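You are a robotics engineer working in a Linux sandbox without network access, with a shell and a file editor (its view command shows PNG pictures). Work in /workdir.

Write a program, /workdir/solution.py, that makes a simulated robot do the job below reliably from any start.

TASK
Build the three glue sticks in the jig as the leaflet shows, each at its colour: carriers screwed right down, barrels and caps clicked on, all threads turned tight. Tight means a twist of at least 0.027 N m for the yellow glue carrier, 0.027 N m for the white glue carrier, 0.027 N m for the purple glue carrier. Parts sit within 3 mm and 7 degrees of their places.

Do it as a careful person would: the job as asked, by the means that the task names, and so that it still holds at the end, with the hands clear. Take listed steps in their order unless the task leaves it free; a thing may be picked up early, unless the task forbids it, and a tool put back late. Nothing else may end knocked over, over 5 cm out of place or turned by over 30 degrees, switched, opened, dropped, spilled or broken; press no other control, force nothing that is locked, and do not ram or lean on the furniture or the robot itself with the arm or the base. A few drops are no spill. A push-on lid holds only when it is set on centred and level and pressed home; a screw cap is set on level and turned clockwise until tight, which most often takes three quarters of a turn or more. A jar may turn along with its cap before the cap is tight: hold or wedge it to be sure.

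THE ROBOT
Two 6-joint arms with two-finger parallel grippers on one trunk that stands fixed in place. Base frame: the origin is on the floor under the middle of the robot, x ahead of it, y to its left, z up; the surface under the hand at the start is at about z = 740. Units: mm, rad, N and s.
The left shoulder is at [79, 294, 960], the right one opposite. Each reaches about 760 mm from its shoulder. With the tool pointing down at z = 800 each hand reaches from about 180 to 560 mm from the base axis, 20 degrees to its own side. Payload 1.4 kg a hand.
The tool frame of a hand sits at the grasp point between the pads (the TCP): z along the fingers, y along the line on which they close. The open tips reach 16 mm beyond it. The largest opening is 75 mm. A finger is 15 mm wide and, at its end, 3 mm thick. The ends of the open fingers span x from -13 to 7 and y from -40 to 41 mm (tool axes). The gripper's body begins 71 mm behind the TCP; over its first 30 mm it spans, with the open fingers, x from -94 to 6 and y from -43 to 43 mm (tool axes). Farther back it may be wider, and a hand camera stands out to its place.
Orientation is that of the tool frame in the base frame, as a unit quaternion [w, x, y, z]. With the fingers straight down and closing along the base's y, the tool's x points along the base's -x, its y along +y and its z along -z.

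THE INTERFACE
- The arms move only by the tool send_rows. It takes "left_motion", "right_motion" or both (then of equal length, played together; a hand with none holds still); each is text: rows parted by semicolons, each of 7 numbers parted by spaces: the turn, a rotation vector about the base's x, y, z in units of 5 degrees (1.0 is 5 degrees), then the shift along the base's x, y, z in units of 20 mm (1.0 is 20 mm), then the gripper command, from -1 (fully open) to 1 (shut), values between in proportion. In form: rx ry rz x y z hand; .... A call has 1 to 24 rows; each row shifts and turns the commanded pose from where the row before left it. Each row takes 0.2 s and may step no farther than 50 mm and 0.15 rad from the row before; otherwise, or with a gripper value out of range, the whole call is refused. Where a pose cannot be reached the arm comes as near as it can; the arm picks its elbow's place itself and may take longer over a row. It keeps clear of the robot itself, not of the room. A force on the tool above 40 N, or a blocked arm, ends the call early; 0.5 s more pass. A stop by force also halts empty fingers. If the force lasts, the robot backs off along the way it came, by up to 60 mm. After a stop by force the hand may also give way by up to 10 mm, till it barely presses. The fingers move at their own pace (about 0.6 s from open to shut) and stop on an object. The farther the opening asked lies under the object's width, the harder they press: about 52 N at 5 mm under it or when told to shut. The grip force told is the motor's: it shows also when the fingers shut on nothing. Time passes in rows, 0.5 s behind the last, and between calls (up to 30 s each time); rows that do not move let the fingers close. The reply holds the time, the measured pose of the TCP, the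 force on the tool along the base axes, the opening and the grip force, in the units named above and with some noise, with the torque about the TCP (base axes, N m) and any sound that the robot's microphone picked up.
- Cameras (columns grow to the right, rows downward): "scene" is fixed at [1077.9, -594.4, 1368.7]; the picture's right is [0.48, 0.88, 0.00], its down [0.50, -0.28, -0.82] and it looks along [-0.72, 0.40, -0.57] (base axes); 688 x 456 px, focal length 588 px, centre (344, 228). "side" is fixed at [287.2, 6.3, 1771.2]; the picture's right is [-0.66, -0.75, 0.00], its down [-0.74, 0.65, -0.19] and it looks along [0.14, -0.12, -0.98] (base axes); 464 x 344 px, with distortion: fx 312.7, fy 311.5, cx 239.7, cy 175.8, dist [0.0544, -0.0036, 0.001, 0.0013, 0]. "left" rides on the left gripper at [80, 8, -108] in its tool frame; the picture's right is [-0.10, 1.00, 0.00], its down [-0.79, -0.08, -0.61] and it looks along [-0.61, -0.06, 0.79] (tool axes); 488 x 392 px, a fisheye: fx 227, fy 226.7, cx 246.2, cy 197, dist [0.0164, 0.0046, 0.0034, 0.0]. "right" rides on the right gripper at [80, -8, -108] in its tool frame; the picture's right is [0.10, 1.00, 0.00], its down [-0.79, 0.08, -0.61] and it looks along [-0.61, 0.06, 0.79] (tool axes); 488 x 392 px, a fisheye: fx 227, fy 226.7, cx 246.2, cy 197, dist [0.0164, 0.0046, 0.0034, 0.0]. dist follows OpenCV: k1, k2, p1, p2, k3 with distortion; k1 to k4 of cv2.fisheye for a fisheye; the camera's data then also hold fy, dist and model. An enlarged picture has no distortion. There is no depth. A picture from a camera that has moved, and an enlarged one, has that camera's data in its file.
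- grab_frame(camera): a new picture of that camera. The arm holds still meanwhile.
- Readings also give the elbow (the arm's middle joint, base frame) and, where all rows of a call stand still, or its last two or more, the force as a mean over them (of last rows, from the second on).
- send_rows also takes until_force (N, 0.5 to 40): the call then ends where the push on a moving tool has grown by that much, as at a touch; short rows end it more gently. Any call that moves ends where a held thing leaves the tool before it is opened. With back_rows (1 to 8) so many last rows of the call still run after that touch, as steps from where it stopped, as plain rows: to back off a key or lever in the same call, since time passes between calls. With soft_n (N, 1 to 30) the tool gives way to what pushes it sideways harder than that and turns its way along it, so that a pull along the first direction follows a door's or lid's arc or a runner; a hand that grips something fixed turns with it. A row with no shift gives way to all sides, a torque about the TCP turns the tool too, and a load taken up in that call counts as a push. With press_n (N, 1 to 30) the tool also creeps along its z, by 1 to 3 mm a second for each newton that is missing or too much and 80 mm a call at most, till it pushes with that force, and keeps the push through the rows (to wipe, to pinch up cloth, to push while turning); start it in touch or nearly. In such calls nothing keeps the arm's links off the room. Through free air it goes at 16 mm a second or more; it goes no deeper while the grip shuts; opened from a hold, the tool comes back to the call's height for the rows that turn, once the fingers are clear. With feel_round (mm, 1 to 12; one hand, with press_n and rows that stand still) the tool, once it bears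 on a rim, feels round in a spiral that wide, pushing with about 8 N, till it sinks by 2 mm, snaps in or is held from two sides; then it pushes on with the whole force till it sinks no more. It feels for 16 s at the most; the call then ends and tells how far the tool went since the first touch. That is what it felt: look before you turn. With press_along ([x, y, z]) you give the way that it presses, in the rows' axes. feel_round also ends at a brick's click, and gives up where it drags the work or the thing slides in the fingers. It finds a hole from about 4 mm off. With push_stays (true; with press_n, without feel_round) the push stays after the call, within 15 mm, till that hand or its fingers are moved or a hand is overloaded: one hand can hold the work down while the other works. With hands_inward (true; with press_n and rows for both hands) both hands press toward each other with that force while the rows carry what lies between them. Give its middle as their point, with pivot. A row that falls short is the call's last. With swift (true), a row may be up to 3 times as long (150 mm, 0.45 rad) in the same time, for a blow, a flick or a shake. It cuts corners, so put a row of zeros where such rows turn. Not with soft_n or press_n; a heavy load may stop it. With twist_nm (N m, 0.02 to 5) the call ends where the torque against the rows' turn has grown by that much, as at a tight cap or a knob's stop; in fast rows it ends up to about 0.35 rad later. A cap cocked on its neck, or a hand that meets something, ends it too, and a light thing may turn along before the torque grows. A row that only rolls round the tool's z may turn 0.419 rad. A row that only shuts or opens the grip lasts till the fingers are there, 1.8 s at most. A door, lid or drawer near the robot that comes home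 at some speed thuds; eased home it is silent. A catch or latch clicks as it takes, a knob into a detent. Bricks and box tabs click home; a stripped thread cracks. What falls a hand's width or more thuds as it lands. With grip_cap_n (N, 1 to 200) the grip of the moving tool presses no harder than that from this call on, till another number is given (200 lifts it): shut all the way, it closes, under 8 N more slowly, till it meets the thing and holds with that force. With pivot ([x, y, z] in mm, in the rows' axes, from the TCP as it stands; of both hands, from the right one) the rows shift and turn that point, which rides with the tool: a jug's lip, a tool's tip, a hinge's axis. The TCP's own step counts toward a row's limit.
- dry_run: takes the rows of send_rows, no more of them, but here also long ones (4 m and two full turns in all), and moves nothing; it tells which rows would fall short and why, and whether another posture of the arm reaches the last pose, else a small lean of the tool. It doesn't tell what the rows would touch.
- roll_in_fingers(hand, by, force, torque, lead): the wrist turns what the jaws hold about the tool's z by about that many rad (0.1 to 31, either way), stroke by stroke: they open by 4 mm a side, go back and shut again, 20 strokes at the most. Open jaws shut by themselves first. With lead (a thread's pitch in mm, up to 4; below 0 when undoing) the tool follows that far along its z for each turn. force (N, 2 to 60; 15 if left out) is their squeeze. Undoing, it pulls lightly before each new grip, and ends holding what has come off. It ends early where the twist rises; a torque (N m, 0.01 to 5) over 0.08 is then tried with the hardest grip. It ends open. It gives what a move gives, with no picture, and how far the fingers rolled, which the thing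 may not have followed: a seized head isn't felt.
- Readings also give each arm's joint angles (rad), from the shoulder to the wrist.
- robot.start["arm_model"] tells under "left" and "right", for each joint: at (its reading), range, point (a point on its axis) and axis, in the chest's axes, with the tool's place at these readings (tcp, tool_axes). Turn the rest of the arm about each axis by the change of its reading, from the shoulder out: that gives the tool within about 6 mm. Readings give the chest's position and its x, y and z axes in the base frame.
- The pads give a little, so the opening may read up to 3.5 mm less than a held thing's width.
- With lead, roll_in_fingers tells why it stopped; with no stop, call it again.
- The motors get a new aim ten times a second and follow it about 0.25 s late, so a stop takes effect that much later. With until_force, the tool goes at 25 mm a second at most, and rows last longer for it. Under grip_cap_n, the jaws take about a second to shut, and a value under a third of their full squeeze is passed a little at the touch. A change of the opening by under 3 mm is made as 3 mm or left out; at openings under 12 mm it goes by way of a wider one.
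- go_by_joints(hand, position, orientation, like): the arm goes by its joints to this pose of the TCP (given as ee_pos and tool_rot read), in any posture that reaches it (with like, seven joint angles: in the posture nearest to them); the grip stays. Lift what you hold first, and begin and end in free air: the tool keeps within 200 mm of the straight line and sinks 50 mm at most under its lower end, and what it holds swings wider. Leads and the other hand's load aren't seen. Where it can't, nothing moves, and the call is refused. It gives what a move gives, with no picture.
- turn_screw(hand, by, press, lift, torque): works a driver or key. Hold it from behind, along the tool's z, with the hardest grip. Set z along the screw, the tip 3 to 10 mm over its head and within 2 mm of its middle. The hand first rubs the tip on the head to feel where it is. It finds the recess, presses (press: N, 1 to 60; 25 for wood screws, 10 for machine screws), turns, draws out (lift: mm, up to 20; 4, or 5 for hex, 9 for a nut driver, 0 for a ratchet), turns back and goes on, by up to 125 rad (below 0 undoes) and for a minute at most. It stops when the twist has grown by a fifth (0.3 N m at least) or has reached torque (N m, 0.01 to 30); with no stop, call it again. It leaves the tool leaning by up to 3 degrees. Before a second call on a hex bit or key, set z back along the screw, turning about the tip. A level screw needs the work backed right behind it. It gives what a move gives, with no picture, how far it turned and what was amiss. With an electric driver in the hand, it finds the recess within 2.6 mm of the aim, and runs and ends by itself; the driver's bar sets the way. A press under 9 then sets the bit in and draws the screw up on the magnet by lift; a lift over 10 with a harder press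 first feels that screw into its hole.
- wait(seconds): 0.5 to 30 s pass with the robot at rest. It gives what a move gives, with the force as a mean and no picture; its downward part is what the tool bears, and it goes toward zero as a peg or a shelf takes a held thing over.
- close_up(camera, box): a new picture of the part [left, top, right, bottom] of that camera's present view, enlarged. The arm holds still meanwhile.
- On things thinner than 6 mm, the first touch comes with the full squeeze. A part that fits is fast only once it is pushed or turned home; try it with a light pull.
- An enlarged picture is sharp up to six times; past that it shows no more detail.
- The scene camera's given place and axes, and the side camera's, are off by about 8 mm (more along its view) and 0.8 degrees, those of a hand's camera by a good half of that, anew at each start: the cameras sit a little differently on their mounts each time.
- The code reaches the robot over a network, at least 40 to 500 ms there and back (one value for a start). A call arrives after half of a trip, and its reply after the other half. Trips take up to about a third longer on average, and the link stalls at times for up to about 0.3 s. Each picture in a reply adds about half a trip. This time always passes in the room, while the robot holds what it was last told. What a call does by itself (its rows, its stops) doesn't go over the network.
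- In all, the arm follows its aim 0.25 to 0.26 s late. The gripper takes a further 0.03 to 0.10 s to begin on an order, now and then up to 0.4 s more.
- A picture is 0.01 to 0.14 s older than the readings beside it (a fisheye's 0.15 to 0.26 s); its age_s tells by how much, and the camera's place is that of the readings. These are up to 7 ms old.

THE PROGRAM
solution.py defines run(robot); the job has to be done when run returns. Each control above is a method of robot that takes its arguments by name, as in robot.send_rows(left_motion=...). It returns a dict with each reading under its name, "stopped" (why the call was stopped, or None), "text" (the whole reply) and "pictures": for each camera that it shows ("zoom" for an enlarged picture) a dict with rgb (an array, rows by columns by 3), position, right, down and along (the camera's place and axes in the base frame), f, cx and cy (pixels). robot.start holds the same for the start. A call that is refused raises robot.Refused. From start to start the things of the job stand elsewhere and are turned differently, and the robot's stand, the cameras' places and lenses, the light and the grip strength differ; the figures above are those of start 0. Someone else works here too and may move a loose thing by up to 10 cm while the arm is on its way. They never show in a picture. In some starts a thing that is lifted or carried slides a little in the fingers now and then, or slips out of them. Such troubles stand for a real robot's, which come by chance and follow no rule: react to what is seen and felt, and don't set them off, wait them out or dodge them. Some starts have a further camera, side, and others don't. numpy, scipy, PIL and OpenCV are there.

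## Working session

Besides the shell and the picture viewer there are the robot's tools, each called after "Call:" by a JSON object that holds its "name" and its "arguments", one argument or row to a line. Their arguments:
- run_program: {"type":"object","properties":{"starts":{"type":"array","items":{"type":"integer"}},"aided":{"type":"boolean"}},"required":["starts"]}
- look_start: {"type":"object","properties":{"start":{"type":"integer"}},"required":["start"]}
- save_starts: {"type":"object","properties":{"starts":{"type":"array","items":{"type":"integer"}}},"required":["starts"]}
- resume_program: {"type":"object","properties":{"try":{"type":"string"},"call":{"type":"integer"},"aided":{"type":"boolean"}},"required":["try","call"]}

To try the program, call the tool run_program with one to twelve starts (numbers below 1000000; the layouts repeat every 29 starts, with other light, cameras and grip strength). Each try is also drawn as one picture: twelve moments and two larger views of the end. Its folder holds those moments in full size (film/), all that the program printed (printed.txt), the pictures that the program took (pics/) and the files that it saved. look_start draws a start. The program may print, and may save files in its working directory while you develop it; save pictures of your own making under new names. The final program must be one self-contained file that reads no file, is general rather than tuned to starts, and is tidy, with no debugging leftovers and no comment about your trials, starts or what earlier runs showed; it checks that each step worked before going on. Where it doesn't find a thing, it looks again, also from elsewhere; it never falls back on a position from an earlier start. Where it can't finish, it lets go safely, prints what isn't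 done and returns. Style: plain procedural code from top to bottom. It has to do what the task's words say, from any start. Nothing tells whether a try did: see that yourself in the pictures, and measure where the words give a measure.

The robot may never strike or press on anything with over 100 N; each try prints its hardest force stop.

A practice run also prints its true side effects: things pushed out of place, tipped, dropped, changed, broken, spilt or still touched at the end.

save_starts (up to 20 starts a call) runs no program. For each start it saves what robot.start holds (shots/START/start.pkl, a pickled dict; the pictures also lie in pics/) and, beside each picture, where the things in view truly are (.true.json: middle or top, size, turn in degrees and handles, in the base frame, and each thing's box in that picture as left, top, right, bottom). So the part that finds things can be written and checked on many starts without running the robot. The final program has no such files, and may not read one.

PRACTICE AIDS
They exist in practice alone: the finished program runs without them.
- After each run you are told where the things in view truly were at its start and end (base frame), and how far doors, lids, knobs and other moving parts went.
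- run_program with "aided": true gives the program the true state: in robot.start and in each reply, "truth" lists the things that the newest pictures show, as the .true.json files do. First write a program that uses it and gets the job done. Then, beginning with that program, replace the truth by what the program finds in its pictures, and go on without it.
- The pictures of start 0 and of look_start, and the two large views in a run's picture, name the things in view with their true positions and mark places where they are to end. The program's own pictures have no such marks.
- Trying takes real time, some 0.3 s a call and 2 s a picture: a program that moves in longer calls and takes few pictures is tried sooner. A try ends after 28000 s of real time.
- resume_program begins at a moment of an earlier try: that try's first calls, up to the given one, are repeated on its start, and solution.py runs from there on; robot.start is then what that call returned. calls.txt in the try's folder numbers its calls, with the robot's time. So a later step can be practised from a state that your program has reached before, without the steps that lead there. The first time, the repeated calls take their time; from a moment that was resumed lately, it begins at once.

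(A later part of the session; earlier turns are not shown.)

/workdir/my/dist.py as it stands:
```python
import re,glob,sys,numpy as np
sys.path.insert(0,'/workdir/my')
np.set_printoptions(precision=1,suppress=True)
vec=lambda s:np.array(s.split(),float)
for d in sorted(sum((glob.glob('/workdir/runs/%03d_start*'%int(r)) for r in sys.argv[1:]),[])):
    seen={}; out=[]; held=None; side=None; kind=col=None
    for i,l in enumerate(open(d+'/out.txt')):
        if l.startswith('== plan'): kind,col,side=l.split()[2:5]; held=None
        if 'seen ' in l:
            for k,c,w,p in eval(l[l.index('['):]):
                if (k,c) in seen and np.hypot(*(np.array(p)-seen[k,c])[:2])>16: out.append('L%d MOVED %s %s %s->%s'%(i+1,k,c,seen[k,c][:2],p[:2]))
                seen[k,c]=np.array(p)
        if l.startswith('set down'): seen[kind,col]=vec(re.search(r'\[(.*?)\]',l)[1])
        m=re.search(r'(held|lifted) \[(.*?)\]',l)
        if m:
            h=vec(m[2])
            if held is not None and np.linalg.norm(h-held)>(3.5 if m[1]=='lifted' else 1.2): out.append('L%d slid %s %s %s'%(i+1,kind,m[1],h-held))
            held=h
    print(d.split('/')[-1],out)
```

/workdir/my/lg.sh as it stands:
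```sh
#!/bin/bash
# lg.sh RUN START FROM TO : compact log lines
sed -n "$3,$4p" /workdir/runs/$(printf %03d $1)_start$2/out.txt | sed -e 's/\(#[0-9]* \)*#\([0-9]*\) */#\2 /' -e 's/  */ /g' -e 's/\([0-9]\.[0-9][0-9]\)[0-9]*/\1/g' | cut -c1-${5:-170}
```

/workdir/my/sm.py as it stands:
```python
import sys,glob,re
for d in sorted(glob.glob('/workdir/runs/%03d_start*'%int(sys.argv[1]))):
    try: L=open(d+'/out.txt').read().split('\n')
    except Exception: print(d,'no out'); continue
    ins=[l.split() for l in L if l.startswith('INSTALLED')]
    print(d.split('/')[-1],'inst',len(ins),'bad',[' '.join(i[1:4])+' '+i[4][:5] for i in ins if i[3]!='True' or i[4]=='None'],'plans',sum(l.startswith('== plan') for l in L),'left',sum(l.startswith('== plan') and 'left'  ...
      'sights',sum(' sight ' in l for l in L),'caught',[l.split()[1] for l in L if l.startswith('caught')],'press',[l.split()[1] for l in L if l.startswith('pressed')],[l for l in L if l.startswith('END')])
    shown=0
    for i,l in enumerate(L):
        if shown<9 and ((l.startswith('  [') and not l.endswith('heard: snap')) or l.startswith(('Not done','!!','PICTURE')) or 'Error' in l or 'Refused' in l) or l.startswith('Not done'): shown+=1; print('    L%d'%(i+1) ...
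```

Call:
{"name": "run_program", "arguments": {
  "starts": [6,64,12,70,51,53,66,69,58,59,60,61]
}}

```text
start 6: the program ran to its end; ended at 1892 s after 1234 calls; force stops 0; side effects: none; picture: runs/039_start6/film.png
truly, at the start (base frame, mm): yellow twist knob middle [472.0, 179.0, 774.0], turned -108.0 degrees; yellow glue core middle [524.0, 83.0, 778.0], turned -108.0 degrees; white twist knob middle [448.0, 108.0, 774.0], turned -108.0 degrees; white glue core middle [571.0, 225.0, 778.0], turned -108.0 degrees; purple twist knob middle [495.0, 250.0, 774.0], turned -108.0 degrees; purple glue core middle [548.0, 154.0, 778.0], turned -108.0 degrees; yellow glue carrier middle [372.0, 133.0, 750.0], turned -108.0 degrees; yellow stick barrel middle [527.0, -457.0, 786.0], turned -82.0 degrees; yellow sample cap middle [424.0, -548.0, 758.0], turned -82.0 degrees; white glue carrier middle [396.0, 204.0, 750.0], turned -108.0 degrees; white stick barrel middle [516.0, -383.0, 786.0], turned -82.0 degrees; white sample cap middle [402.0, -400.0, 758.0], turned -82.0 degrees; purple glue carrier middle [420.0, 275.0, 750.0], turned -108.0 degrees; purple stick barrel middle [538.0, -532.0, 786.0], turned -82.0 degrees; purple sample cap middle [413.0, -474.0, 758.0], turned -82.0 degrees; kitting tray middle [468.0, -466.0, 745.0], turned -82.0 degrees
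truly, at the end (base frame, mm): yellow twist knob middle [520.0, -70.0, 783.0], turned -153.0 degrees; yellow glue core middle [405.0, 18.0, 752.0], turned 119.0 degrees; white twist knob middle [519.0, -150.0, 783.0], turned -150.0 degrees; white glue core middle [520.0, -150.0, 818.0], turned -160.0 degrees; purple twist knob middle [520.0, -230.0, 783.0], turned -150.0 degrees; purple glue core middle [520.0, -230.0, 818.0], turned -159.0 degrees; yellow glue carrier middle [520.0, -70.0, 778.0], turned 40.0 degrees; yellow stick barrel middle [527.0, -457.0, 786.0], turned -82.0 degrees; yellow sample cap middle [424.0, -548.0, 758.0], turned -82.0 degrees; white glue carrier middle [519.0, -150.0, 778.0], turned 30.0 degrees; white stick barrel middle [519.0, -150.0, 808.0], turned -53.0 degrees; white sample cap middle [519.0, -150.0, 851.0], turned -47.0 degrees; purple glue carrier middle [520.0, -230.0, 778.0], turned 6.0 degrees; purple stick barrel middle [520.0, -230.0, 808.0], turned -45.0 degrees; purple sample cap middle [520.0, -230.0, 851.0], turned -47.0 degrees; kitting tray middle [468.0, -466.0, 745.0], turned -82.0 degrees

start 64: the program ran to its end; ended at 1889 s after 1144 calls; force stops 0; side effects: none; picture: runs/039_start64/film.png
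truly, at the start (base frame, mm): yellow twist knob middle [472.0, 179.0, 774.0], turned -108.0 degrees; yellow glue core middle [524.0, 83.0, 778.0], turned -108.0 degrees; white twist knob middle [448.0, 108.0, 774.0], turned -108.0 degrees; white glue core middle [571.0, 225.0, 778.0], turned -108.0 degrees; purple twist knob middle [495.0, 250.0, 774.0], turned -108.0 degrees; purple glue core middle [548.0, 154.0, 778.0], turned -108.0 degrees; yellow glue carrier middle [372.0, 133.0, 750.0], turned -108.0 degrees; yellow stick barrel middle [527.0, -457.0, 786.0], turned -82.0 degrees; yellow sample cap middle [424.0, -548.0, 758.0], turned -82.0 degrees; white glue carrier middle [396.0, 204.0, 750.0], turned -108.0 degrees; white stick barrel middle [516.0, -383.0, 786.0], turned -82.0 degrees; white sample cap middle [402.0, -400.0, 758.0], turned -82.0 degrees; purple glue carrier middle [420.0, 275.0, 750.0], turned -108.0 degrees; purple stick barrel middle [538.0, -532.0, 786.0], turned -82.0 degrees; purple sample cap middle [413.0, -474.0, 758.0], turned -82.0 degrees; kitting tray middle [468.0, -466.0, 745.0], turned -82.0 degrees
truly, at the end (base frame, mm): yellow twist knob middle [520.0, -70.0, 782.0], turned -150.0 degrees; yellow glue core middle [520.0, -71.0, 818.0], turned -132.0 degrees; white twist knob middle [520.0, -151.0, 783.0], turned 150.0 degrees; white glue core middle [519.0, -150.0, 818.0], turned -160.0 degrees; purple twist knob middle [519.0, -230.0, 783.0], turned -150.0 degrees; purple glue core middle [520.0, -231.0, 818.0], turned -161.0 degrees; yellow glue carrier middle [520.0, -70.0, 778.0], turned 44.0 degrees; yellow stick barrel middle [519.0, -70.0, 808.0], turned -35.0 degrees; yellow sample cap middle [519.0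, -70.0, 851.0], turned -20.0 degrees; white glue carrier middle [520.0, -151.0, 778.0], turned -31.0 degrees; white stick barrel middle [520.0, -151.0, 808.0], turned -52.0 degrees; white sample cap middle [520.0, -151.0, 851.0], turned -46.0 degrees; purple glue carrier middle [519.0, -230.0, 778.0], turned 6.0 degrees; purple stick barrel middle [519.0, -230.0, 808.0], turned -47.0 degrees; purple sample cap middle [519.0, -230.0, 851.0], turned -46.0 degrees; kitting tray middle [468.0, -466.0, 745.0], turned -82.0 degrees

start 12: the program ran to its end; ended at 1861 s after 1270 calls; force stops 0; side effects: none; picture: runs/039_start12/film.png
truly, at the start (base frame, mm): yellow twist knob middle [339.0, 198.0, 774.0], turned -95.0 degrees; yellow glue core middle [413.0, 116.0, 778.0], turned -95.0 degrees; white twist knob middle [333.0, 123.0, 774.0], turned -95.0 degrees; white glue core middle [425.0, 266.0, 778.0], turned -95.0 degrees; purple twist knob middle [346.0, 273.0, 774.0], turned -95.0 degrees; purple glue core middle [419.0, 191.0, 778.0], turned -95.0 degrees; yellow glue carrier middle [253.0, 130.0, 750.0], turned -95.0 degrees; yellow stick barrel middle [447.0, -415.0, 786.0], turned -88.0 degrees; yellow sample cap middle [335.0, -493.0, 758.0], turned -88.0 degrees; white glue carrier middle [260.0, 205.0, 750.0], turned -95.0 degrees; white stick barrel middle [445.0, -340.0, 786.0], turned -88.0 degrees; white sample cap middle [330.0, -344.0, 758.0], turned -88.0 degrees; purple glue carrier middle [266.0, 280.0, 750.0], turned -95.0 degrees; purple stick barrel middle [450.0, -490.0, 786.0], turned -88.0 degrees; purple sample cap middle [332.0, -418.0, 758.0], turned -88.0 degrees; kitting tray middle [387.0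, -417.0, 745.0], turned -88.0 degrees
truly, at the end (base frame, mm): yellow twist knob middle [420.0, -20.0, 783.0], turned -92.0 degrees; yellow glue core middle [420.0, -20.0, 818.0], turned -105.0 degrees; white twist knob middle [420.0, -100.0, 783.0], turned -150.0 degrees; white glue core middle [419.0, -100.0, 818.0], turned -159.0 degrees; purple twist knob middle [420.0, -181.0, 783.0], turned 150.0 degrees; purple glue core middle [419.0, -181.0, 818.0], turned -153.0 degrees; yellow glue carrier middle [420.0, -20.0, 778.0], turned 55.0 degrees; yellow stick barrel middle [420.0, -20.0, 808.0], turned -33.0 degrees; yellow sample cap middle [420.0, -20.0, 851.0], turned -14.0 degrees; white glue carrier middle [420.0, -100.0, 778.0], turned 45.0 degrees; white stick barrel middle [420.0, -100.0, 808.0], turned -50.0 degrees; white sample cap middle [420.0, -100.0, 851.0], turned -48.0 degrees; purple glue carrier middle [420.0, -181.0, 778.0], turned 57.0 degrees; purple stick barrel middle [420.0, -181.0, 808.0], turned -43.0 degrees; purple sample cap middle [420.0, -181.0, 851.0], turned -45.0 degrees; kitting tray middle [387.0, -417.0, 745.0], turned -88.0 degrees

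start 70: the program ran to its end; ended at 1648 s after 1022 calls; force stops 0; side effects: none; picture: runs/039_start70/film.png
truly, at the start (base frame, mm): yellow twist knob middle [339.0, 198.0, 774.0], turned -95.0 degrees; yellow glue core middle [413.0, 116.0, 778.0], turned -95.0 degrees; white twist knob middle [333.0, 123.0, 774.0], turned -95.0 degrees; white glue core middle [425.0, 266.0, 778.0], turned -95.0 degrees; purple twist knob middle [346.0, 273.0, 774.0], turned -95.0 degrees; purple glue core middle [419.0, 191.0, 778.0], turned -95.0 degrees; yellow glue carrier middle [253.0, 130.0, 750.0], turned -95.0 degrees; yellow stick barrel middle [447.0, -415.0, 786.0], turned -88.0 degrees; yellow sample cap middle [335.0, -493.0, 758.0], turned -88.0 degrees; white glue carrier middle [260.0, 205.0, 750.0], turned -95.0 degrees; white stick barrel middle [445.0, -340.0, 786.0], turned -88.0 degrees; white sample cap middle [330.0, -344.0, 758.0], turned -88.0 degrees; purple glue carrier middle [266.0, 280.0, 750.0], turned -95.0 degrees; purple stick barrel middle [450.0, -490.0, 786.0], turned -88.0 degrees; purple sample cap middle [332.0, -418.0, 758.0], turned -88.0 degrees; kitting tray middle [387.0, -417.0, 745.0], turned -88.0 degrees
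truly, at the end (base frame, mm): yellow twist knob middle [420.0, -20.0, 783.0], turned -91.0 degrees; yellow glue core middle [420.0, -20.0, 818.0], turned -106.0 degrees; white twist knob middle [420.0, -101.0, 783.0], turned -150.0 degrees; white glue core middle [419.0, -100.0, 818.0], turned -157.0 degrees; purple twist knob middle [420.0, -180.0, 783.0], turned 149.0 degrees; purple glue core middle [420.0, -181.0, 818.0], turned -149.0 degrees; yellow glue carrier middle [420.0, -20.0, 778.0], turned 55.0 degrees; yellow stick barrel middle [420.0, -20.0, 808.0], turned -33.0 degrees; yellow sample cap middle [420.0, -20.0, 851.0], turned -14.0 degrees; white glue carrier middle [420.0, -101.0, 778.0], turned 45.0 degrees; white stick barrel middle [420.0, -101.0, 808.0], turned -52.0 degrees; white sample cap middle [420.0, -101.0, 851.0], turned -49.0 degrees; purple glue carrier middle [420.0, -180.0, 778.0], turned 55.0 degrees; purple stick barrel middle [420.0, -180.0, 808.0], turned -42.0 degrees; purple sample cap middle [420.0, -180.0, 851.0], turned -45.0 degrees; kitting tray middle [387.0, -417.0, 745.0], turned -88.0 degrees

start 51: the program ran to its end; ended at 2156 s after 1123 calls; force stops 0; side effects: none; picture: runs/039_start51/film.png
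truly, at the start (base frame, mm): yellow twist knob middle [496.0, 64.0, 774.0], turned -94.0 degrees; yellow glue core middle [571.0, -16.0, 778.0], turned -94.0 degrees; white twist knob middle [491.0, -11.0, 774.0], turned -94.0 degrees; white glue core middle [581.0, 133.0, 778.0], turned -94.0 degrees; purple twist knob middle [502.0, 139.0, 774.0], turned -94.0 degrees; purple glue core middle [576.0, 59.0, 778.0], turned -94.0 degrees; yellow glue carrier middle [412.0, -5.0, 750.0], turned -94.0 degrees; yellow stick barrel middle [505.0, -515.0, 786.0], turned -83.0 degrees; yellow sample cap middle [400.0, -604.0, 758.0], turned -83.0 degrees; white glue carrier middle [417.0, 69.0, 750.0], turned -94.0 degrees; white stick barrel middle [496.0, -441.0, 786.0], turned -83.0 degrees; white sample cap middle [381.0, -455.0, 758.0], turned -83.0 degrees; purple glue carrier middle [422.0, 144.0, 750.0], turned -94.0 degrees; purple stick barrel middle [514.0, -590.0, 786.0], turned -83.0 degrees; purple sample cap middle [391.0, -529.0, 758.0], turned -83.0 degrees; kitting tray middle [445.0, -522.0, 745.0], turned -83.0 degrees
truly, at the end (base frame, mm): yellow twist knob middle [520.0, -120.0, 783.0], turned -152.0 degrees; yellow glue core middle [520.0, -121.0, 818.0], turned -96.0 degrees; white twist knob middle [519.0, -200.0, 783.0], turned -150.0 degrees; white glue core middle [520.0, -201.0, 818.0], turned -144.0 degrees; purple twist knob middle [520.0, -280.0, 783.0], turned -150.0 degrees; purple glue core middle [520.0, -280.0, 818.0], turned -150.0 degrees; yellow glue carrier middle [520.0, -120.0, 778.0], turned 65.0 degrees; yellow stick barrel middle [520.0, -120.0, 808.0], turned -37.0 degrees; yellow sample cap middle [520.0, -120.0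, 851.0], turned -20.0 degrees; white glue carrier middle [519.0, -200.0, 778.0], turned 54.0 degrees; white stick barrel middle [519.0, -200.0, 808.0], turned -53.0 degrees; white sample cap middle [519.0, -200.0, 851.0], turned -45.0 degrees; purple glue carrier middle [520.0, -280.0, 778.0], turned 39.0 degrees; purple stick barrel middle [520.0, -280.0, 808.0], turned -49.0 degrees; purple sample cap middle [520.0, -280.0, 851.0], turned -46.0 degrees; kitting tray middle [445.0, -522.0, 745.0], turned -83.0 degrees

start 53: the program ran to its end; ended at 2115 s after 1061 calls; force stops 0; side effects: none; picture: runs/039_start53/film.png
truly, at the start (base frame, mm): yellow twist knob middle [479.0, 103.0, 774.0], turned -107.0 degrees; yellow glue core middle [533.0, 8.0, 778.0], turned -107.0 degrees; white twist knob middle [457.0, 31.0, 774.0], turned -107.0 degrees; white glue core middle [578.0, 151.0, 778.0], turned -107.0 degrees; purple twist knob middle [501.0, 175.0, 774.0], turned -107.0 degrees; purple glue core middle [555.0, 79.0, 778.0], turned -107.0 degrees; yellow glue carrier middle [380.0, 55.0, 750.0], turned -107.0 degrees; yellow stick barrel middle [531.0, -521.0, 786.0], turned -98.0 degrees; yellow sample cap middle [407.0, -580.0, 758.0], turned -98.0 degrees; white glue carrier middle [403.0, 127.0, 750.0], turned -107.0 degrees; white stick barrel middle [540.0, -446.0, 786.0], turned -98.0 degrees; white sample cap middle [426.0, -431.0, 758.0], turned -98.0 degrees; purple glue carrier middle [425.0, 198.0, 750.0], turned -107.0 degrees; purple stick barrel middle [521.0, -595.0, 786.0], turned -98.0 degrees; purple sample cap middle [417.0, -506.0, 758.0], turned -98.0 degrees; kitting tray middle [479.0, 103.0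, 745.0], turned -107.0 degrees
truly, at the end (base frame, mm): yellow twist knob middle [469.0, -120.0, 783.0], turned -150.0 degrees; yellow glue core middle [469.0, -120.0, 818.0], turned -116.0 degrees; white twist knob middle [470.0, -200.0, 783.0], turned -151.0 degrees; white glue core middle [470.0, -200.0, 818.0], turned -162.0 degrees; purple twist knob middle [469.0, -280.0, 783.0], turned -150.0 degrees; purple glue core middle [469.0, -281.0, 818.0], turned -165.0 degrees; yellow glue carrier middle [469.0, -120.0, 778.0], turned 48.0 degrees; yellow stick barrel middle [469.0, -120.0, 808.0], turned -49.0 degrees; yellow sample cap middle [469.0, -120.0, 851.0], turned -33.0 degrees; white glue carrier middle [470.0, -200.0, 778.0], turned 35.0 degrees; white stick barrel middle [470.0, -200.0, 808.0], turned -64.0 degrees; white sample cap middle [470.0, -200.0, 851.0], turned -63.0 degrees; purple glue carrier middle [469.0, -280.0, 778.0], turned 5.0 degrees; purple stick barrel middle [469.0, -280.0, 808.0], turned -61.0 degrees; purple sample cap middle [469.0, -280.0, 851.0], turned -64.0 degrees; kitting tray middle [471.0, -513.0, 745.0], turned -98.0 degrees

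start 66: the program ran to its end; ended at 1952 s after 1218 calls; force stops 0; side effects: none; picture: runs/039_start66/film.png
truly, at the start (base frame, mm): yellow twist knob middle [493.0, 174.0, 774.0], turned -81.0 degrees; yellow glue core middle [583.0, 112.0, 778.0], turned -81.0 degrees; white twist knob middle [504.0, 100.0, 774.0], turned -81.0 degrees; white glue core middle [561.0, 260.0, 778.0], turned -81.0 degrees; purple twist knob middle [482.0, 248.0, 774.0], turned -81.0 degrees; purple glue core middle [572.0, 186.0, 778.0], turned -81.0 degrees; yellow glue carrier middle [425.0, 88.0, 750.0], turned -81.0 degrees; yellow stick barrel middle [539.0, -386.0, 786.0], turned -95.0 degrees; yellow sample cap middle [418.0, -452.0, 758.0], turned -95.0 degrees; white glue carrier middle [414.0, 162.0, 750.0], turned -81.0 degrees; white stick barrel middle [545.0, -312.0, 786.0], turned -95.0 degrees; white sample cap middle [431.0, -302.0, 758.0], turned -95.0 degrees; purple glue carrier middle [402.0, 236.0, 750.0], turned -81.0 degrees; purple stick barrel middle [533.0, -461.0, 786.0], turned -95.0 degrees; purple sample cap middle [424.0, -377.0, 758.0], turned -95.0 degrees; kitting tray middle [479.0, -381.0, 745.0], turned -95.0 degrees
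truly, at the end (base frame, mm): yellow twist knob middle [570.0, -20.0, 782.0], turned -150.0 degrees; yellow glue core middle [570.0, -20.0, 818.0], turned -105.0 degrees; white twist knob middle [570.0, -100.0, 783.0], turned -90.0 degrees; white glue core middle [570.0, -100.0, 818.0], turned -127.0 degrees; purple twist knob middle [570.0, -180.0, 783.0], turned -150.0 degrees; purple glue core middle [569.0, -180.0, 818.0], turned -126.0 degrees; yellow glue carrier middle [570.0, -20.0, 778.0], turned 80.0 degrees; yellow stick barrel middle [570.0, -20.0, 808.0], turned -56.0 degrees; yellow sample cap middle [570.0, -21.0, 850.0], turned -42.0 degrees; white glue carrier middle [570.0, -100.0, 778.0], turned 68.0 degrees; white stick barrel middle [570.0, -100.0, 808.0], turned -71.0 degrees; white sample cap middle [570.0, -100.0, 851.0], turned -72.0 degrees; purple glue carrier middle [570.0, -180.0, 778.0], turned 50.0 degrees; purple stick barrel middle [570.0, -180.0, 808.0], turned -61.0 degrees; purple sample cap middle [570.0, -180.0, 851.0], turned -69.0 degrees; kitting tray middle [479.0, -381.0, 745.0], turned -95.0 degrees

start 69: the program ran to its end; ended at 2194 s after 1424 calls; force stops 0; side effects: none; picture: runs/039_start69/film.png
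truly, at the start (base frame, mm): yellow twist knob middle [501.0, 216.0, 774.0], turned -104.0 degrees; yellow glue core middle [560.0, 124.0, 778.0], turned -104.0 degrees; white twist knob middle [482.0, 144.0, 774.0], turned -104.0 degrees; white glue core middle [597.0, 269.0, 778.0], turned -104.0 degrees; purple twist knob middle [519.0, 289.0, 774.0], turned -104.0 degrees; purple glue core middle [578.0, 196.0, 778.0], turned -104.0 degrees; yellow glue carrier middle [405.0, 163.0, 750.0], turned -104.0 degrees; yellow stick barrel middle [570.0, -413.0, 786.0], turned -88.0 degrees; yellow sample cap middle [457.0, -492.0, 758.0], turned -88.0 degrees; white glue carrier middle [423.0, 236.0, 750.0], turned -104.0 degrees; white stick barrel middle [567.0, -338.0, 786.0], turned -88.0 degrees; white sample cap middle [452.0, -342.0, 758.0], turned -88.0 degrees; purple glue carrier middle [442.0, 309.0, 750.0], turned -104.0 degrees; purple stick barrel middle [572.0, -488.0, 786.0], turned -88.0 degrees; purple sample cap middle [455.0, -417.0, 758.0], turned -88.0 degrees; kitting tray middle [501.0, 216.0, 745.0], turned -104.0 degrees
truly, at the end (base frame, mm): yellow twist knob middle [570.0, -20.0, 783.0], turned -151.0 degrees; yellow glue core middle [570.0, -20.0, 818.0], turned -139.0 degrees; white twist knob middle [570.0, -100.0, 782.0], turned -150.0 degrees; white glue core middle [570.0, -99.0, 818.0], turned -151.0 degrees; purple twist knob middle [570.0, -180.0, 783.0], turned -150.0 degrees; purple glue core middle [570.0, -181.0, 818.0], turned -152.0 degrees; yellow glue carrier middle [570.0, -20.0, 778.0], turned 50.0 degrees; yellow stick barrel middle [570.0, -20.0, 808.0], turned -46.0 degrees; yellow sample cap middle [457.0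, -492.0, 758.0], turned -88.0 degrees; white glue carrier middle [570.0, -100.0, 778.0], turned 29.0 degrees; white stick barrel middle [570.0, -100.0, 808.0], turned -62.0 degrees; white sample cap middle [570.0, -100.0, 850.0], turned -60.0 degrees; purple glue carrier middle [570.0, -180.0, 778.0], turned 15.0 degrees; purple stick barrel middle [570.0, -180.0, 808.0], turned -55.0 degrees; purple sample cap middle [570.0, -180.0, 851.0], turned -58.0 degrees; kitting tray middle [510.0, -415.0, 745.0], turned -88.0 degrees

start 58: the program ran to its end; ended at 1648 s after 1059 calls; force stops 0; side effects: none; picture: runs/039_start58/film.png
truly, at the start (base frame, mm): yellow twist knob middle [476.0, 78.0, 774.0], turned -111.0 degrees; yellow glue core middle [523.0, -21.0, 778.0], turned -111.0 degrees; white twist knob middle [449.0, 8.0, 774.0], turned -111.0 degrees; white glue core middle [578.0, 118.0, 778.0], turned -111.0 degrees; purple twist knob middle [503.0, 147.0, 774.0], turned -111.0 degrees; purple glue core middle [550.0, 49.0, 778.0], turned -111.0 degrees; yellow glue carrier middle [374.0, 37.0, 750.0], turned -111.0 degrees; yellow stick barrel middle [500.0, -552.0, 786.0], turned -103.0 degrees; yellow sample cap middle [371.0, -599.0, 758.0], turned -103.0 degrees; white glue carrier middle [401.0, 107.0, 750.0], turned -111.0 degrees; white stick barrel middle [516.0, -479.0, 786.0], turned -103.0 degrees; white sample cap middle [404.0, -453.0, 758.0], turned -103.0 degrees; purple glue carrier middle [429.0, 177.0, 750.0], turned -111.0 degrees; purple stick barrel middle [483.0, -625.0, 786.0], turned -103.0 degrees; purple sample cap middle [388.0, -526.0, 758.0], turned -103.0 degrees; kitting tray middle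 [476.0, 78.0, 745.0], turned -111.0 degrees
truly, at the end (base frame, mm): yellow twist knob middle [470.0, -120.0, 782.0], turned -151.0 degrees; yellow glue core middle [470.0, -120.0, 818.0], turned -118.0 degrees; white twist knob middle [469.0, -200.0, 783.0], turned -150.0 degrees; white glue core middle [469.0, -200.0, 818.0], turned -165.0 degrees; purple twist knob middle [469.0, -280.0, 783.0], turned -150.0 degrees; purple glue core middle [469.0, -280.0, 818.0], turned -166.0 degrees; yellow glue carrier middle [470.0, -120.0, 778.0], turned 44.0 degrees; yellow stick barrel middle [470.0, -120.0, 808.0], turned -48.0 degrees; yellow sample cap middle [470.0, -120.0, 851.0], turned -32.0 degrees; white glue carrier middle [469.0, -200.0, 778.0], turned 32.0 degrees; white stick barrel middle [469.0, -200.0, 808.0], turned -67.0 degrees; white sample cap middle [469.0, -200.0, 851.0], turned -64.0 degrees; purple glue carrier middle [469.0, -280.0, 778.0], turned 1.0 degrees; purple stick barrel middle [469.0, -280.0, 808.0], turned -62.0 degrees; purple sample cap middle [469.0, -280.0, 851.0], turned -65.0 degrees; kitting tray middle [441.0, -538.0, 745.0], turned -103.0 degrees

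start 59: the program ran to its end; ended at 1932 s after 1252 calls; force stops 0; side effects: none; picture: runs/039_start59/film.png
truly, at the start (base frame, mm): yellow twist knob middle [522.0, 172.0, 774.0], turned -110.0 degrees; yellow glue core middle [571.0, 74.0, 778.0], turned -110.0 degrees; white twist knob middle [496.0, 102.0, 774.0], turned -110.0 degrees; white glue core middle [624.0, 215.0, 778.0], turned -110.0 degrees; purple twist knob middle [549.0, 243.0, 774.0], turned -110.0 degrees; purple glue core middle [597.0, 144.0, 778.0], turned -110.0 degrees; yellow glue carrier middle [421.0, 130.0, 750.0], turned -110.0 degrees; yellow stick barrel middle [539.0, -377.0, 786.0], turned -96.0 degrees; yellow sample cap middle [417.0, -439.0, 758.0], turned -96.0 degrees; white glue carrier middle [448.0, 200.0, 750.0], turned -110.0 degrees; white stick barrel middle [547.0, -302.0, 786.0], turned -96.0 degrees; white sample cap middle [433.0, -290.0, 758.0], turned -96.0 degrees; purple glue carrier middle [474.0, 271.0, 750.0], turned -110.0 degrees; purple stick barrel middle [531.0, -452.0, 786.0], turned -96.0 degrees; purple sample cap middle [425.0, -364.0, 758.0], turned -96.0 degrees; kitting tray middle [480.0, -370.0, 745.0], turned -96.0 degrees
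truly, at the end (base frame, mm): yellow twist knob middle [520.0, -20.0, 783.0], turned -92.0 degrees; yellow glue core middle [520.0, -20.0, 818.0], turned -133.0 degrees; white twist knob middle [520.0, -100.0, 783.0], turned -150.0 degrees; white glue core middle [519.0, -100.0, 818.0], turned -165.0 degrees; purple twist knob middle [519.0, -180.0, 783.0], turned -150.0 degrees; purple glue core middle [520.0, -181.0, 818.0], turned -160.0 degrees; yellow glue carrier middle [520.0, -20.0, 778.0], turned 48.0 degrees; yellow stick barrel middle [520.0, -20.0, 808.0], turned -55.0 degrees; yellow sample cap middle [520.0, -20.0, 851.0], turned -42.0 degrees; white glue carrier middle [520.0, -100.0, 778.0], turned 27.0 degrees; white stick barrel middle [520.0, -100.0, 808.0], turned -72.0 degrees; white sample cap middle [520.0, -100.0, 851.0], turned -73.0 degrees; purple glue carrier middle [519.0, -180.0, 778.0], turned 8.0 degrees; purple stick barrel middle [519.0, -180.0, 808.0], turned -63.0 degrees; purple sample cap middle [519.0, -180.0, 851.0], turned -70.0 degrees; kitting tray middle [480.0, -370.0, 745.0], turned -96.0 degrees

start 60: the program ran to its end; ended at 1593 s after 1046 calls; force stops 0; side effects: none; picture: runs/039_start60/film.png
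truly, at the start (base frame, mm): yellow twist knob middle [391.0, 172.0, 774.0], turned -66.0 degrees; yellow glue core middle [495.0, 137.0, 778.0], turned -66.0 degrees; white twist knob middle [423.0, 104.0, 774.0], turned -66.0 degrees; white glue core middle [433.0, 273.0, 778.0], turned -66.0 degrees; purple twist knob middle [360.0, 240.0, 774.0], turned -66.0 degrees; purple glue core middle [464.0, 205.0, 778.0], turned -66.0 degrees; yellow glue carrier middle [350.0, 70.0, 750.0], turned -66.0 degrees; yellow stick barrel middle [460.0, -398.0, 786.0], turned -102.0 degrees; yellow sample cap middle [331.0, -447.0, 758.0], turned -102.0 degrees; white glue carrier middle [319.0, 139.0, 750.0], turned -66.0 degrees; white stick barrel middle [476.0, -324.0, 786.0], turned -102.0 degrees; white sample cap middle [363.0, -300.0, 758.0], turned -102.0 degrees; purple glue carrier middle [288.0, 207.0, 750.0], turned -66.0 degrees; purple stick barrel middle [444.0, -471.0, 786.0], turned -102.0 degrees; purple sample cap middle [347.0, -373.0, 758.0], turned -102.0 degrees; kitting tray middle [401.0, -385.0, 745.0], turned -102.0 degrees
truly, at the end (base frame, mm): yellow twist knob middle [420.0, -20.0, 783.0], turned -91.0 degrees; yellow glue core middle [420.0, -20.0, 818.0], turned -102.0 degrees; white twist knob middle [420.0, -100.0, 783.0], turned -91.0 degrees; white glue core middle [420.0, -100.0, 818.0], turned -130.0 degrees; purple twist knob middle [420.0, -181.0, 782.0], turned -150.0 degrees; purple glue core middle [419.0, -181.0, 818.0], turned -131.0 degrees; yellow glue carrier middle [420.0, -20.0, 778.0], turned 99.0 degrees; yellow stick barrel middle [420.0, -20.0, 808.0], turned -49.0 degrees; yellow sample cap middle [420.0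, -20.0, 851.0], turned -35.0 degrees; white glue carrier middle [420.0, -100.0, 778.0], turned 83.0 degrees; white stick barrel middle [420.0, -100.0, 808.0], turned -68.0 degrees; white sample cap middle [420.0, -100.0, 851.0], turned -72.0 degrees; purple glue carrier middle [420.0, -181.0, 778.0], turned 65.0 degrees; purple stick barrel middle [420.0, -181.0, 808.0], turned -59.0 degrees; purple sample cap middle [420.0, -181.0, 850.0], turned -69.0 degrees; kitting tray middle [401.0, -385.0, 745.0], turned -102.0 degrees

start 61: the program ran to its end; ended at 1663 s after 946 calls; force stops 0; side effects: none; picture: runs/039_start61/film.png
truly, at the start (base frame, mm): yellow twist knob middle [465.0, 26.0, 774.0], turned -74.0 degrees; yellow glue core middle [562.0, -24.0, 778.0], turned -74.0 degrees; white twist knob middle [485.0, -46.0, 774.0], turned -74.0 degrees; white glue core middle [521.0, 121.0, 778.0], turned -74.0 degrees; purple twist knob middle [444.0, 98.0, 774.0], turned -74.0 degrees; purple glue core middle [541.0, 49.0, 778.0], turned -74.0 degrees; yellow glue carrier middle [409.0, -68.0, 750.0], turned -74.0 degrees; yellow stick barrel middle [521.0, -604.0, 786.0], turned -107.0 degrees; yellow sample cap middle [389.0, -643.0, 758.0], turned -107.0 degrees; white glue carrier middle [388.0, 4.0, 750.0], turned -74.0 degrees; white stick barrel middle [542.0, -533.0, 786.0], turned -107.0 degrees; white sample cap middle [432.0, -499.0, 758.0], turned -107.0 degrees; purple glue carrier middle [367.0, 76.0, 750.0], turned -74.0 degrees; purple stick barrel middle [499.0, -676.0, 786.0], turned -107.0 degrees; purple sample cap middle [411.0, -571.0, 758.0], turned -107.0 degrees; kitting tray middle [465.0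, 26.0, 745.0], turned -74.0 degrees
truly, at the end (base frame, mm): yellow twist knob middle [519.0, -220.0, 783.0], turned -90.0 degrees; yellow glue core middle [520.0, -220.0, 818.0], turned -91.0 degrees; white twist knob middle [519.0, -300.0, 783.0], turned -91.0 degrees; white glue core middle [519.0, -301.0, 818.0], turned -130.0 degrees; purple twist knob middle [520.0, -380.0, 783.0], turned -152.0 degrees; purple glue core middle [520.0, -380.0, 818.0], turned -120.0 degrees; yellow glue carrier middle [519.0, -220.0, 778.0], turned 82.0 degrees; yellow stick barrel middle [519.0, -220.0, 808.0], turned -63.0 degrees; yellow sample cap middle [519.0, -220.0, 851.0], turned -49.0 degrees; white glue carrier middle [519.0, -300.0, 778.0], turned 62.0 degrees; white stick barrel middle [519.0, -300.0, 808.0], turned -80.0 degrees; white sample cap middle [519.0, -300.0, 851.0], turned -79.0 degrees; purple glue carrier middle [520.0, -380.0, 778.0], turned 42.0 degrees; purple stick barrel middle [520.0, -380.0, 808.0], turned -75.0 degrees; purple sample cap middle [520.0, -380.0, 851.0], turned -78.0 degrees; kitting tray middle [463.0, -587.0, 745.0], turned -107.0 degrees
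```

```bash
cd /workdir && python3 my/sm.py 39 && python3 my/dist.py 39 | cut -c1-500
```

```text
039_start12 inst 15 bad [] plans 19 left 4 sights 150 caught [] press ['18', '21', '15', '18', '21', '15'] ['END real 1707 cpu 96 sim 1861 calls 1270']
039_start51 inst 15 bad [] plans 19 left 4 sights 156 caught [] press ['18', '18', '24', '18', '15', '27'] ['END real 1938 cpu 98 sim 2156 calls 1123']
039_start53 inst 15 bad [] plans 19 left 4 sights 164 caught ['cap'] press ['27', '27', '15', '24', '18', '21'] ['END real 1892 cpu 98 sim 2114 calls 1061']
039_start58 inst 15 bad [] plans 19 left 4 sights 158 caught [] press ['24', '24', '18', '24', '27', '12'] ['END real 1528 cpu 93 sim 1648 calls 1059']
039_start59 inst 15 bad [] plans 22 left 7 sights 161 caught [] press ['18', '24', '18', '24', '18', '18'] ['END real 1796 cpu 106 sim 1932 calls 1252']
039_start6 inst 12 bad [] plans 20 left 7 sights 128 caught [] press ['33', '18', '24', '27'] ['END real 1720 cpu 133 sim 1892 calls 1234']
    L289  [713 1339s] send_rows r {} [482.4, -77.5, 902.0] F [3.0, 2.2, 0.7] op 0.0 0.0 stopped in row 7 (right hand): the held thing left the tool; the commanded pose is now the measured one heard: thud | sto
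    L291 !! lost core yellow [512.03 -69.65 897.8 ] 0.0
    L477 Not done on the yellow stick: core, barrel, cap.
039_start60 inst 15 bad [] plans 19 left 4 sights 146 caught [] press ['18', '24', '18', '21', '24', '15'] ['END real 1449 cpu 92 sim 1594 calls 1046']
039_start61 inst 15 bad [] plans 16 left 1 sights 154 caught [] press ['18', '18', '21', '21', '18', '24'] ['END real 1546 cpu 88 sim 1663 calls 946']
039_start64 inst 15 bad [] plans 22 left 7 sights 158 caught [] press ['21', '18', '18', '21', '18', '15'] ['END real 1694 cpu 102 sim 1889 calls 1144']
039_start66 inst 15 bad [] plans 22 left 7 sights 172 caught [] press ['18', '21', '15', '15', '18', '18'] ['END real 1877 cpu 111 sim 1952 calls 1218']
039_start69 inst 14 bad [] plans 23 left 8 sights 159 caught [] press ['18', '15', '27', '18', '18', '18'] ['END real 2115 cpu 156 sim 2194 calls 1424']
    L248 !! not gripped
    L431 !! grip again barrel yellow 20.359284314764636
    L446 !! lost barrel yellow [563.08 -21.49 810.72] 45.8
    L550 Not done on the yellow stick: barrel, cap.
039_start70 inst 15 bad [] plans 19 left 4 sights 143 caught [] press ['18', '18', '18', '27', '30', '15'] ['END real 1512 cpu 89 sim 1648 calls 1022']
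039_start12 []
039_start51 []
039_start53 []
039_start58 ['L308 slid core held [ 1.   0.1 -0.8]', 'L373 slid barrel held [-0.6  0.   1.5]', 'L378 slid barrel held [ 0.7 -0.  -1.3]']
039_start59 ['L382 slid core lifted [ 8.3 -0.3 31. ]']
039_start6 ['L443 slid cap held [-0.4  0.2  2. ]']
039_start60 ['L86 slid knob lifted [0.6 0.  3.6]', 'L208 slid carrier held [1.  0.1 3.6]', 'L320 slid core held [ 1.  -0.1 -0.7]']
039_start61 ['L292 slid barrel lifted [-3.4 -0.3 -2.5]', 'L297 slid barrel held [-0.6  0.1  1.3]']
039_start64 ['L412 slid barrel held [ 0.5 -0.1 -1.3]']
039_start66 ['L371 slid barrel held [ 0.6  0.  -1.3]', 'L400 slid barrel held [-0.5  0.1  1.3]']
039_start69 ['L191 slid carrier held [ 1.1  0.  -1.6]', 'L249 MOVED carrier purple [465. -43.]->[474.0, 13.0]', 'L320 slid core lifted [11.1 -0.1 11.2]', 'L466 slid barrel held [-0.5  0.   1.4]', 'L467 slid barrel held [ 0.5  0.  -1.4]']
039_start70 []
```

```bash
cd /workdir && bash my/lg.sh 39 69 412 450 200; echo; bash my/lg.sh 39 6 278 294 260; echo; bash my/lg.sh 39 59 372 392 200
```

```text
#437 sight [ -0.57 -1.94 106.01] lean [0.63 0.36] yaw -17.1 m 0.99 0.91 held [15.96 -0.19 35.72] F [3.1 2.2 0.3]
#439 sight [ 1.26 -1.07 104.5 ] lean [0.6 0.35] yaw -17.1 m 0.99 0.89 held [16.01 -0.25 35.69] F [-0.2 0.7 0.2]
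#441 sight [ 1.16 -1.03 105.66] lean [0.59 0.26] yaw -17.0 m 0.98 0.92 held [15.99 -0.15 35.73] F [-0.3 -0.4 -0.9]
#443 sight [ -0.9 -1.57 101.92] lean [0.81 0.35] yaw -17.0 m 0.97 0.91 held [15.99 -0.12 35.66] F [3.2 1.9 0.3]
#445 sight [ 1.17 1.4 110.81] lean [ 0.1 -0.03] yaw -16.9 m 0.99 0.91 held [15.99 -0.14 35.75] F [-1.7 -0.8 -1. ]
#447 sight [ -1.48 0.04 103.86] lean [0.44 0.2 ] yaw -16.9 m 0.98 0.85 held [16.13 -0.22 35.65] F [4.1 2.7 0.1]
#449 sight [ 0.41 1.18 105.65] lean [0.21 0.06] yaw -16.9 m 0.99 0.90 held [16.09 -0.13 35.64] F [-2.5 -2.5 -0.2]
#451 sight [-0.54 0.57 91.21] lean [0.27 0.13] yaw -16.9 m 0.96 0.90 held [16.03 -0.2 36. ] F [1.8 1.4 1.2]
#453 sight [-0.31 0.25 37.14] lean [0.14 0.18] yaw -17.0 m 0.91 0.93 held [16.18 -0.19 35.56] F [-2.5 -1.7 -0.2]
#455 sight [-0.05 -0.22 26.92] lean [0.07 0.08] yaw -17.0 m 0.90 0.91 held [16.16 -0.16 35.55] F [-1.9 -0.3 0.8]
#457 sight [ 0.24 -0.08 21.01] lean [-0.06 -0.04] yaw -16.9 m 0.90 0.93 held [16.11 -0.17 35.54] F [-0.9 -0.6 0.7]
#459 sight [-0.05 -0.26 19.89] lean [-0.09 -0.06] yaw -17.0 m 0.91 0.90 held [16.13 -0.15 35.5 ] F [-1.8 0. 1.8]
#461 sight [-0.19 -0.31 18.91] lean [ 0.03 -0.08] yaw -17.1 m 0.89 0.85 held [16.12 -0.14 35.46] F [-2.5 -1.9 6.1]
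#463 sight [-0.07 -0.28 17.81] lean [0.32 0.14] yaw -17.1 m 0.90 0.91 held [16.14 -0.13 35.53] F [1. 0.8 9.4]
#465 sight [ 0.05 -0.3 16.63] lean [0.45 0.15] yaw -17.1 m 0.88 0.89 held [16.12 -0.16 35.51] F [-2.1 -1.2 12. ]
 [1043 1822s] send_rows r {} [561.3, -24.0, 805.3] F [-0.2, 0.4, 14.9] T [0.05, -0.13, 0.0] op 29.7 50.8 heard: snap
pressed 15 14.9 snap
#467 free barrel [-0.17 -0.29 20.36] lean [ 0.22 -0.1 ] m 0.91 0.67
INSTALLED barrel yellow True 20.35
!! grip again barrel yellow 20.35
#468 gauge barrel [569.44 -17.61 768.1 ] ax [-0.54 -0.64] yaw -0.0 0.82
#469 gauge barrel [568.43 -17.64 768.07] ax [-0.37 -0.64] yaw -0.0 0.80
gripped barrel yellow held [15.77 -0. 35.22] ax [-34.26 -0.03] yaw -29.2 y -0.84 opening 29.9
#471 sight [-0.01 0.48 14.86] lean [-0.81 0.18] yaw -0.4 m 0.94 0.92 held [16.31 -0.24 34.62] F [0.2 0.5 1.2]
#473 sight [-0.17 0.34 14.81] lean [-0.96 0.07] yaw -0.4 m 0.91 0.89 held [16.31 -0.23 34.59] F [3.4 1.7 3.2]
#475 sight [-0.09 0.27 14.76] lean [-1.31 -0.29] yaw -0.5 m 0.89 0.88 held [16.16 -0.21 34.55] F [3.4 1.9 6.3]
#477 sight [-0.1 0.16 14.58] lean [-0.99 -0.3 ] yaw -0.5 m 0.91 0.87 held [16.17 -0.16 34.42] F [-2.9 -1.8 9.6]
#479 sight [-0.08 0.14 14.32] lean [-0.72 -0.22] yaw -0.5 m 0.87 0.83 held [16.18 -0.16 34.41] F [-0.8 -1.3 10.9]
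#481 sight [ 0.05 0.19 14. ] lean [-0.82 -0.37] yaw -0.6 m 0.88 0.84 held [16.13 -0.13 34.46] F [ 1.1 1.4 16.1]
#483 sight [ 0.26 0.19 13.63] lean [-0.04 -0. ] yaw -0.5 m 0.84 0.84 held [16.11 -0.12 34.43] F [-0.5 -0.1 20.3]
#485 sight [ 0.2 0.26 13.59] lean [0.27 0.07] yaw -0.4 m 0.74 0.84 held [16.09 -0.03 34.48] F [-0.9 -1.9 24.5]
#487 sight [ 0.3 0.19 13.39] lean [0.96 0.48] yaw -0.4 m 0.70 0.79 held [16.16 -0.07 34.27] F [-1.3 -1.1 27.6]
pressed 27 33.3 
#488 INSTALLED barrel yellow True None
!! lost barrel yellow [563.08 -21.49 810.72] 45.8
#497 seen right []
#506 seen right [('barrel', 'purple', 106, [570.0, -491.0, 744.0]), ('cap', 'purple', 67, [453.0, -420.0, 743.0]), ('cap', 'white', 59, [450.0, -345.0, 743.0]), ('cap', 'yellow', 66, [456.0, -495.0, 7
#515 seen right [('barrel', 'purple', 107, [568.0, -491.0, 743.0]), ('cap', 'purple', 60, [450.0, -420.0, 743.0]), ('cap', 'white', 70, [448.0, -345.0, 743.0]), ('cap', 'yellow', 70, [453.0, -495.0, 7
#524 seen right [('barrel', 'purple', 112, [569.0, -493.0, 744.0]), ('cap', 'yellow', 70, [455.0, -497.0, 744.0])]

#284 gauge core [516.12 87.65 740.6 ] ax [ 0.21 -0.3 ] yaw -0.0 0.97
gripped core yellow held [11.62 -0. 43.55] ax [-20.14 -0. ] yaw 25.0 y -0.14 opening 23.8
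#285 lifted [11.22 0.25 42.94] ax [-20.23 -0.23] yaw 26.3 0.98
#286 lifted [11.21 0.23 42.99] ax [-20.32 -0.24] yaw 26.3 0.98
set down [ 414.15 -100.31 738.41] goal [ 415.4 -100.6 743.28] steps 8 force 0.8 [-6.1 6.9 2.9]
== plan core yellow right [20. 29.42 27.08] [514.52 -67.59 784.36] t 1313.4
#287 seen right [('core', 'yellow', 72, [415.0, -97.0, 741.0])]
#288 gauge core [414.69 -96.44 739.75] ax [-0.2 -0.15] yaw 0.0 0.93
#289 gauge core [415.13 -96.95 739.66] ax [-0.11 -0.04] yaw 0.0 0.98
gripped core yellow held [11.1 -0. 43.15] ax [-19.87 -0.01] yaw -29.1 y -0.54 opening 23.4
#290 lifted [11.25 -0. 42.71] ax [-19.8 -0.03] yaw -29.0 0.97
 [713 1339s] send_rows r {} [482.4, -77.5, 902.0] F [3.0, 2.2, 0.7] T [0.01, 0.02, -0.01] op 0.0 0.0 stopped in row 7 (right hand): the held thing left the tool; the commanded pose is now the measured one heard: thud | stopped in row 7 (right hand): the held t
lifted [11.25 -0. 42.71] ax [-19.8 -0.03] yaw -29.0 False
!! lost core yellow [512.03 -69.65 897.8 ] 0.0
#299 seen right []
#308 seen right [('core', 'purple', 83, [545.0, 158.0, 744.0]), ('core', 'white', 79, [568.0, 230.0, 744.0])]
#317 seen right [('core', 'purple', 80, [544.0, 160.0, 745.0]), ('core', 'white', 79, [568.0, 232.0, 745.0])]

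moving [-0.34 0.83 -0.46]
moving [-0.34 0.82 -0.56]
#318 lifted [17.22 0.12 40.28] ax [-30.1 -0.43] yaw 9.8 0.93
set down [411.23 -55.83 737.99] goal [410.41 -54.4 742.25] steps 7 force 0.9 [-1. 1.3 5.4]
== plan core white right [15. 34.8 24.11] [512.25 -97.6 782.94] t 1499.8
#319 seen right [('core', 'white', 78, [410.0, -54.0, 743.0])]
#320 gauge core [411.04 -53.53 739.44] ax [-0.08 -0.15] yaw -0.0 0.95
#321 gauge core [410.94 -53.11 739.33] ax [-0.05 -0.13] yaw -0.0 0.94
gripped core white held [ 9.1 0. 43.36] ax [-15.28 0.01] yaw -34.8 y 0.36 opening 23.8
#322 lifted [ 9.32 -0.01 43.02] ax [-15.19 0.11] yaw -35.6 0.92
#323 lifted [17.61 -0.28 73.99] ax [-15.25 0.3 ] yaw -37.0 0.89
#325 sight [-0.42 -0.78 74.76] lean [0.48 0.1 ] yaw -10.9 m 0.95 0.93 held [17.76 -0.24 73.74] F [-4.4 -1.5 -0.4]
#327 sight [-1.67 -1.31 68.75] lean [0.74 0.17] yaw -11.0 m 0.97 0.91 held [17.72 -0.23 73.7 ] F [2.3 0.5 1. ]
#329 sight [ 0.34 -0.4 66.88] lean [0.63 0.17] yaw -11.0 m 0.96 0.92 held [17.74 -0.21 73.72] F [-4.2 -2.2 -1.1]
#331 sight [-1.15 -1.01 60.93] lean [0.9 0.28] yaw -11.0 m 0.97 0.86 held [17.82 -0.2 73.61] F [3.7 2.3 0.3]
#333 sight [ 1.8 0.51 69.86] lean [-0.26 -0.3 ] yaw -11.3 m 0.97 0.91 held [17.73 -0.15 73.67] F [4.9 1.7 1.1]
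#335 sight [-0.15 -0.29 65.42] lean [-0.21 -0.26] yaw -11.3 m 0.96 0.92 held [17.71 -0.19 73.67] F [4.9 2.3 0.1]
#337 sight [-0.41 -0.32 64.06] lean [-0.16 -0.23] yaw -11.3 m 0.98 0.88 held [17.76 -0.15 73.68] F [4.4 1.6 0.8]
#339 sight [ 0.7 0.23 53.77] lean [-0.41 -0.41] yaw -11.3 m 0.99 0.90 held [17.75 -0.14 73.61] F [0.9 0. 0.7]
#341 sight [-0.36 0.22 31.84] lean [-0.1 -0.29] yaw -11.3 m 0.98 0.86 held [17.98 -0.15 73.59] F [4.7 1.7 3.6]
#343 free core [-0.35 0.26 31.78] lean [0.11 0.08] m 0.99 0.89
```

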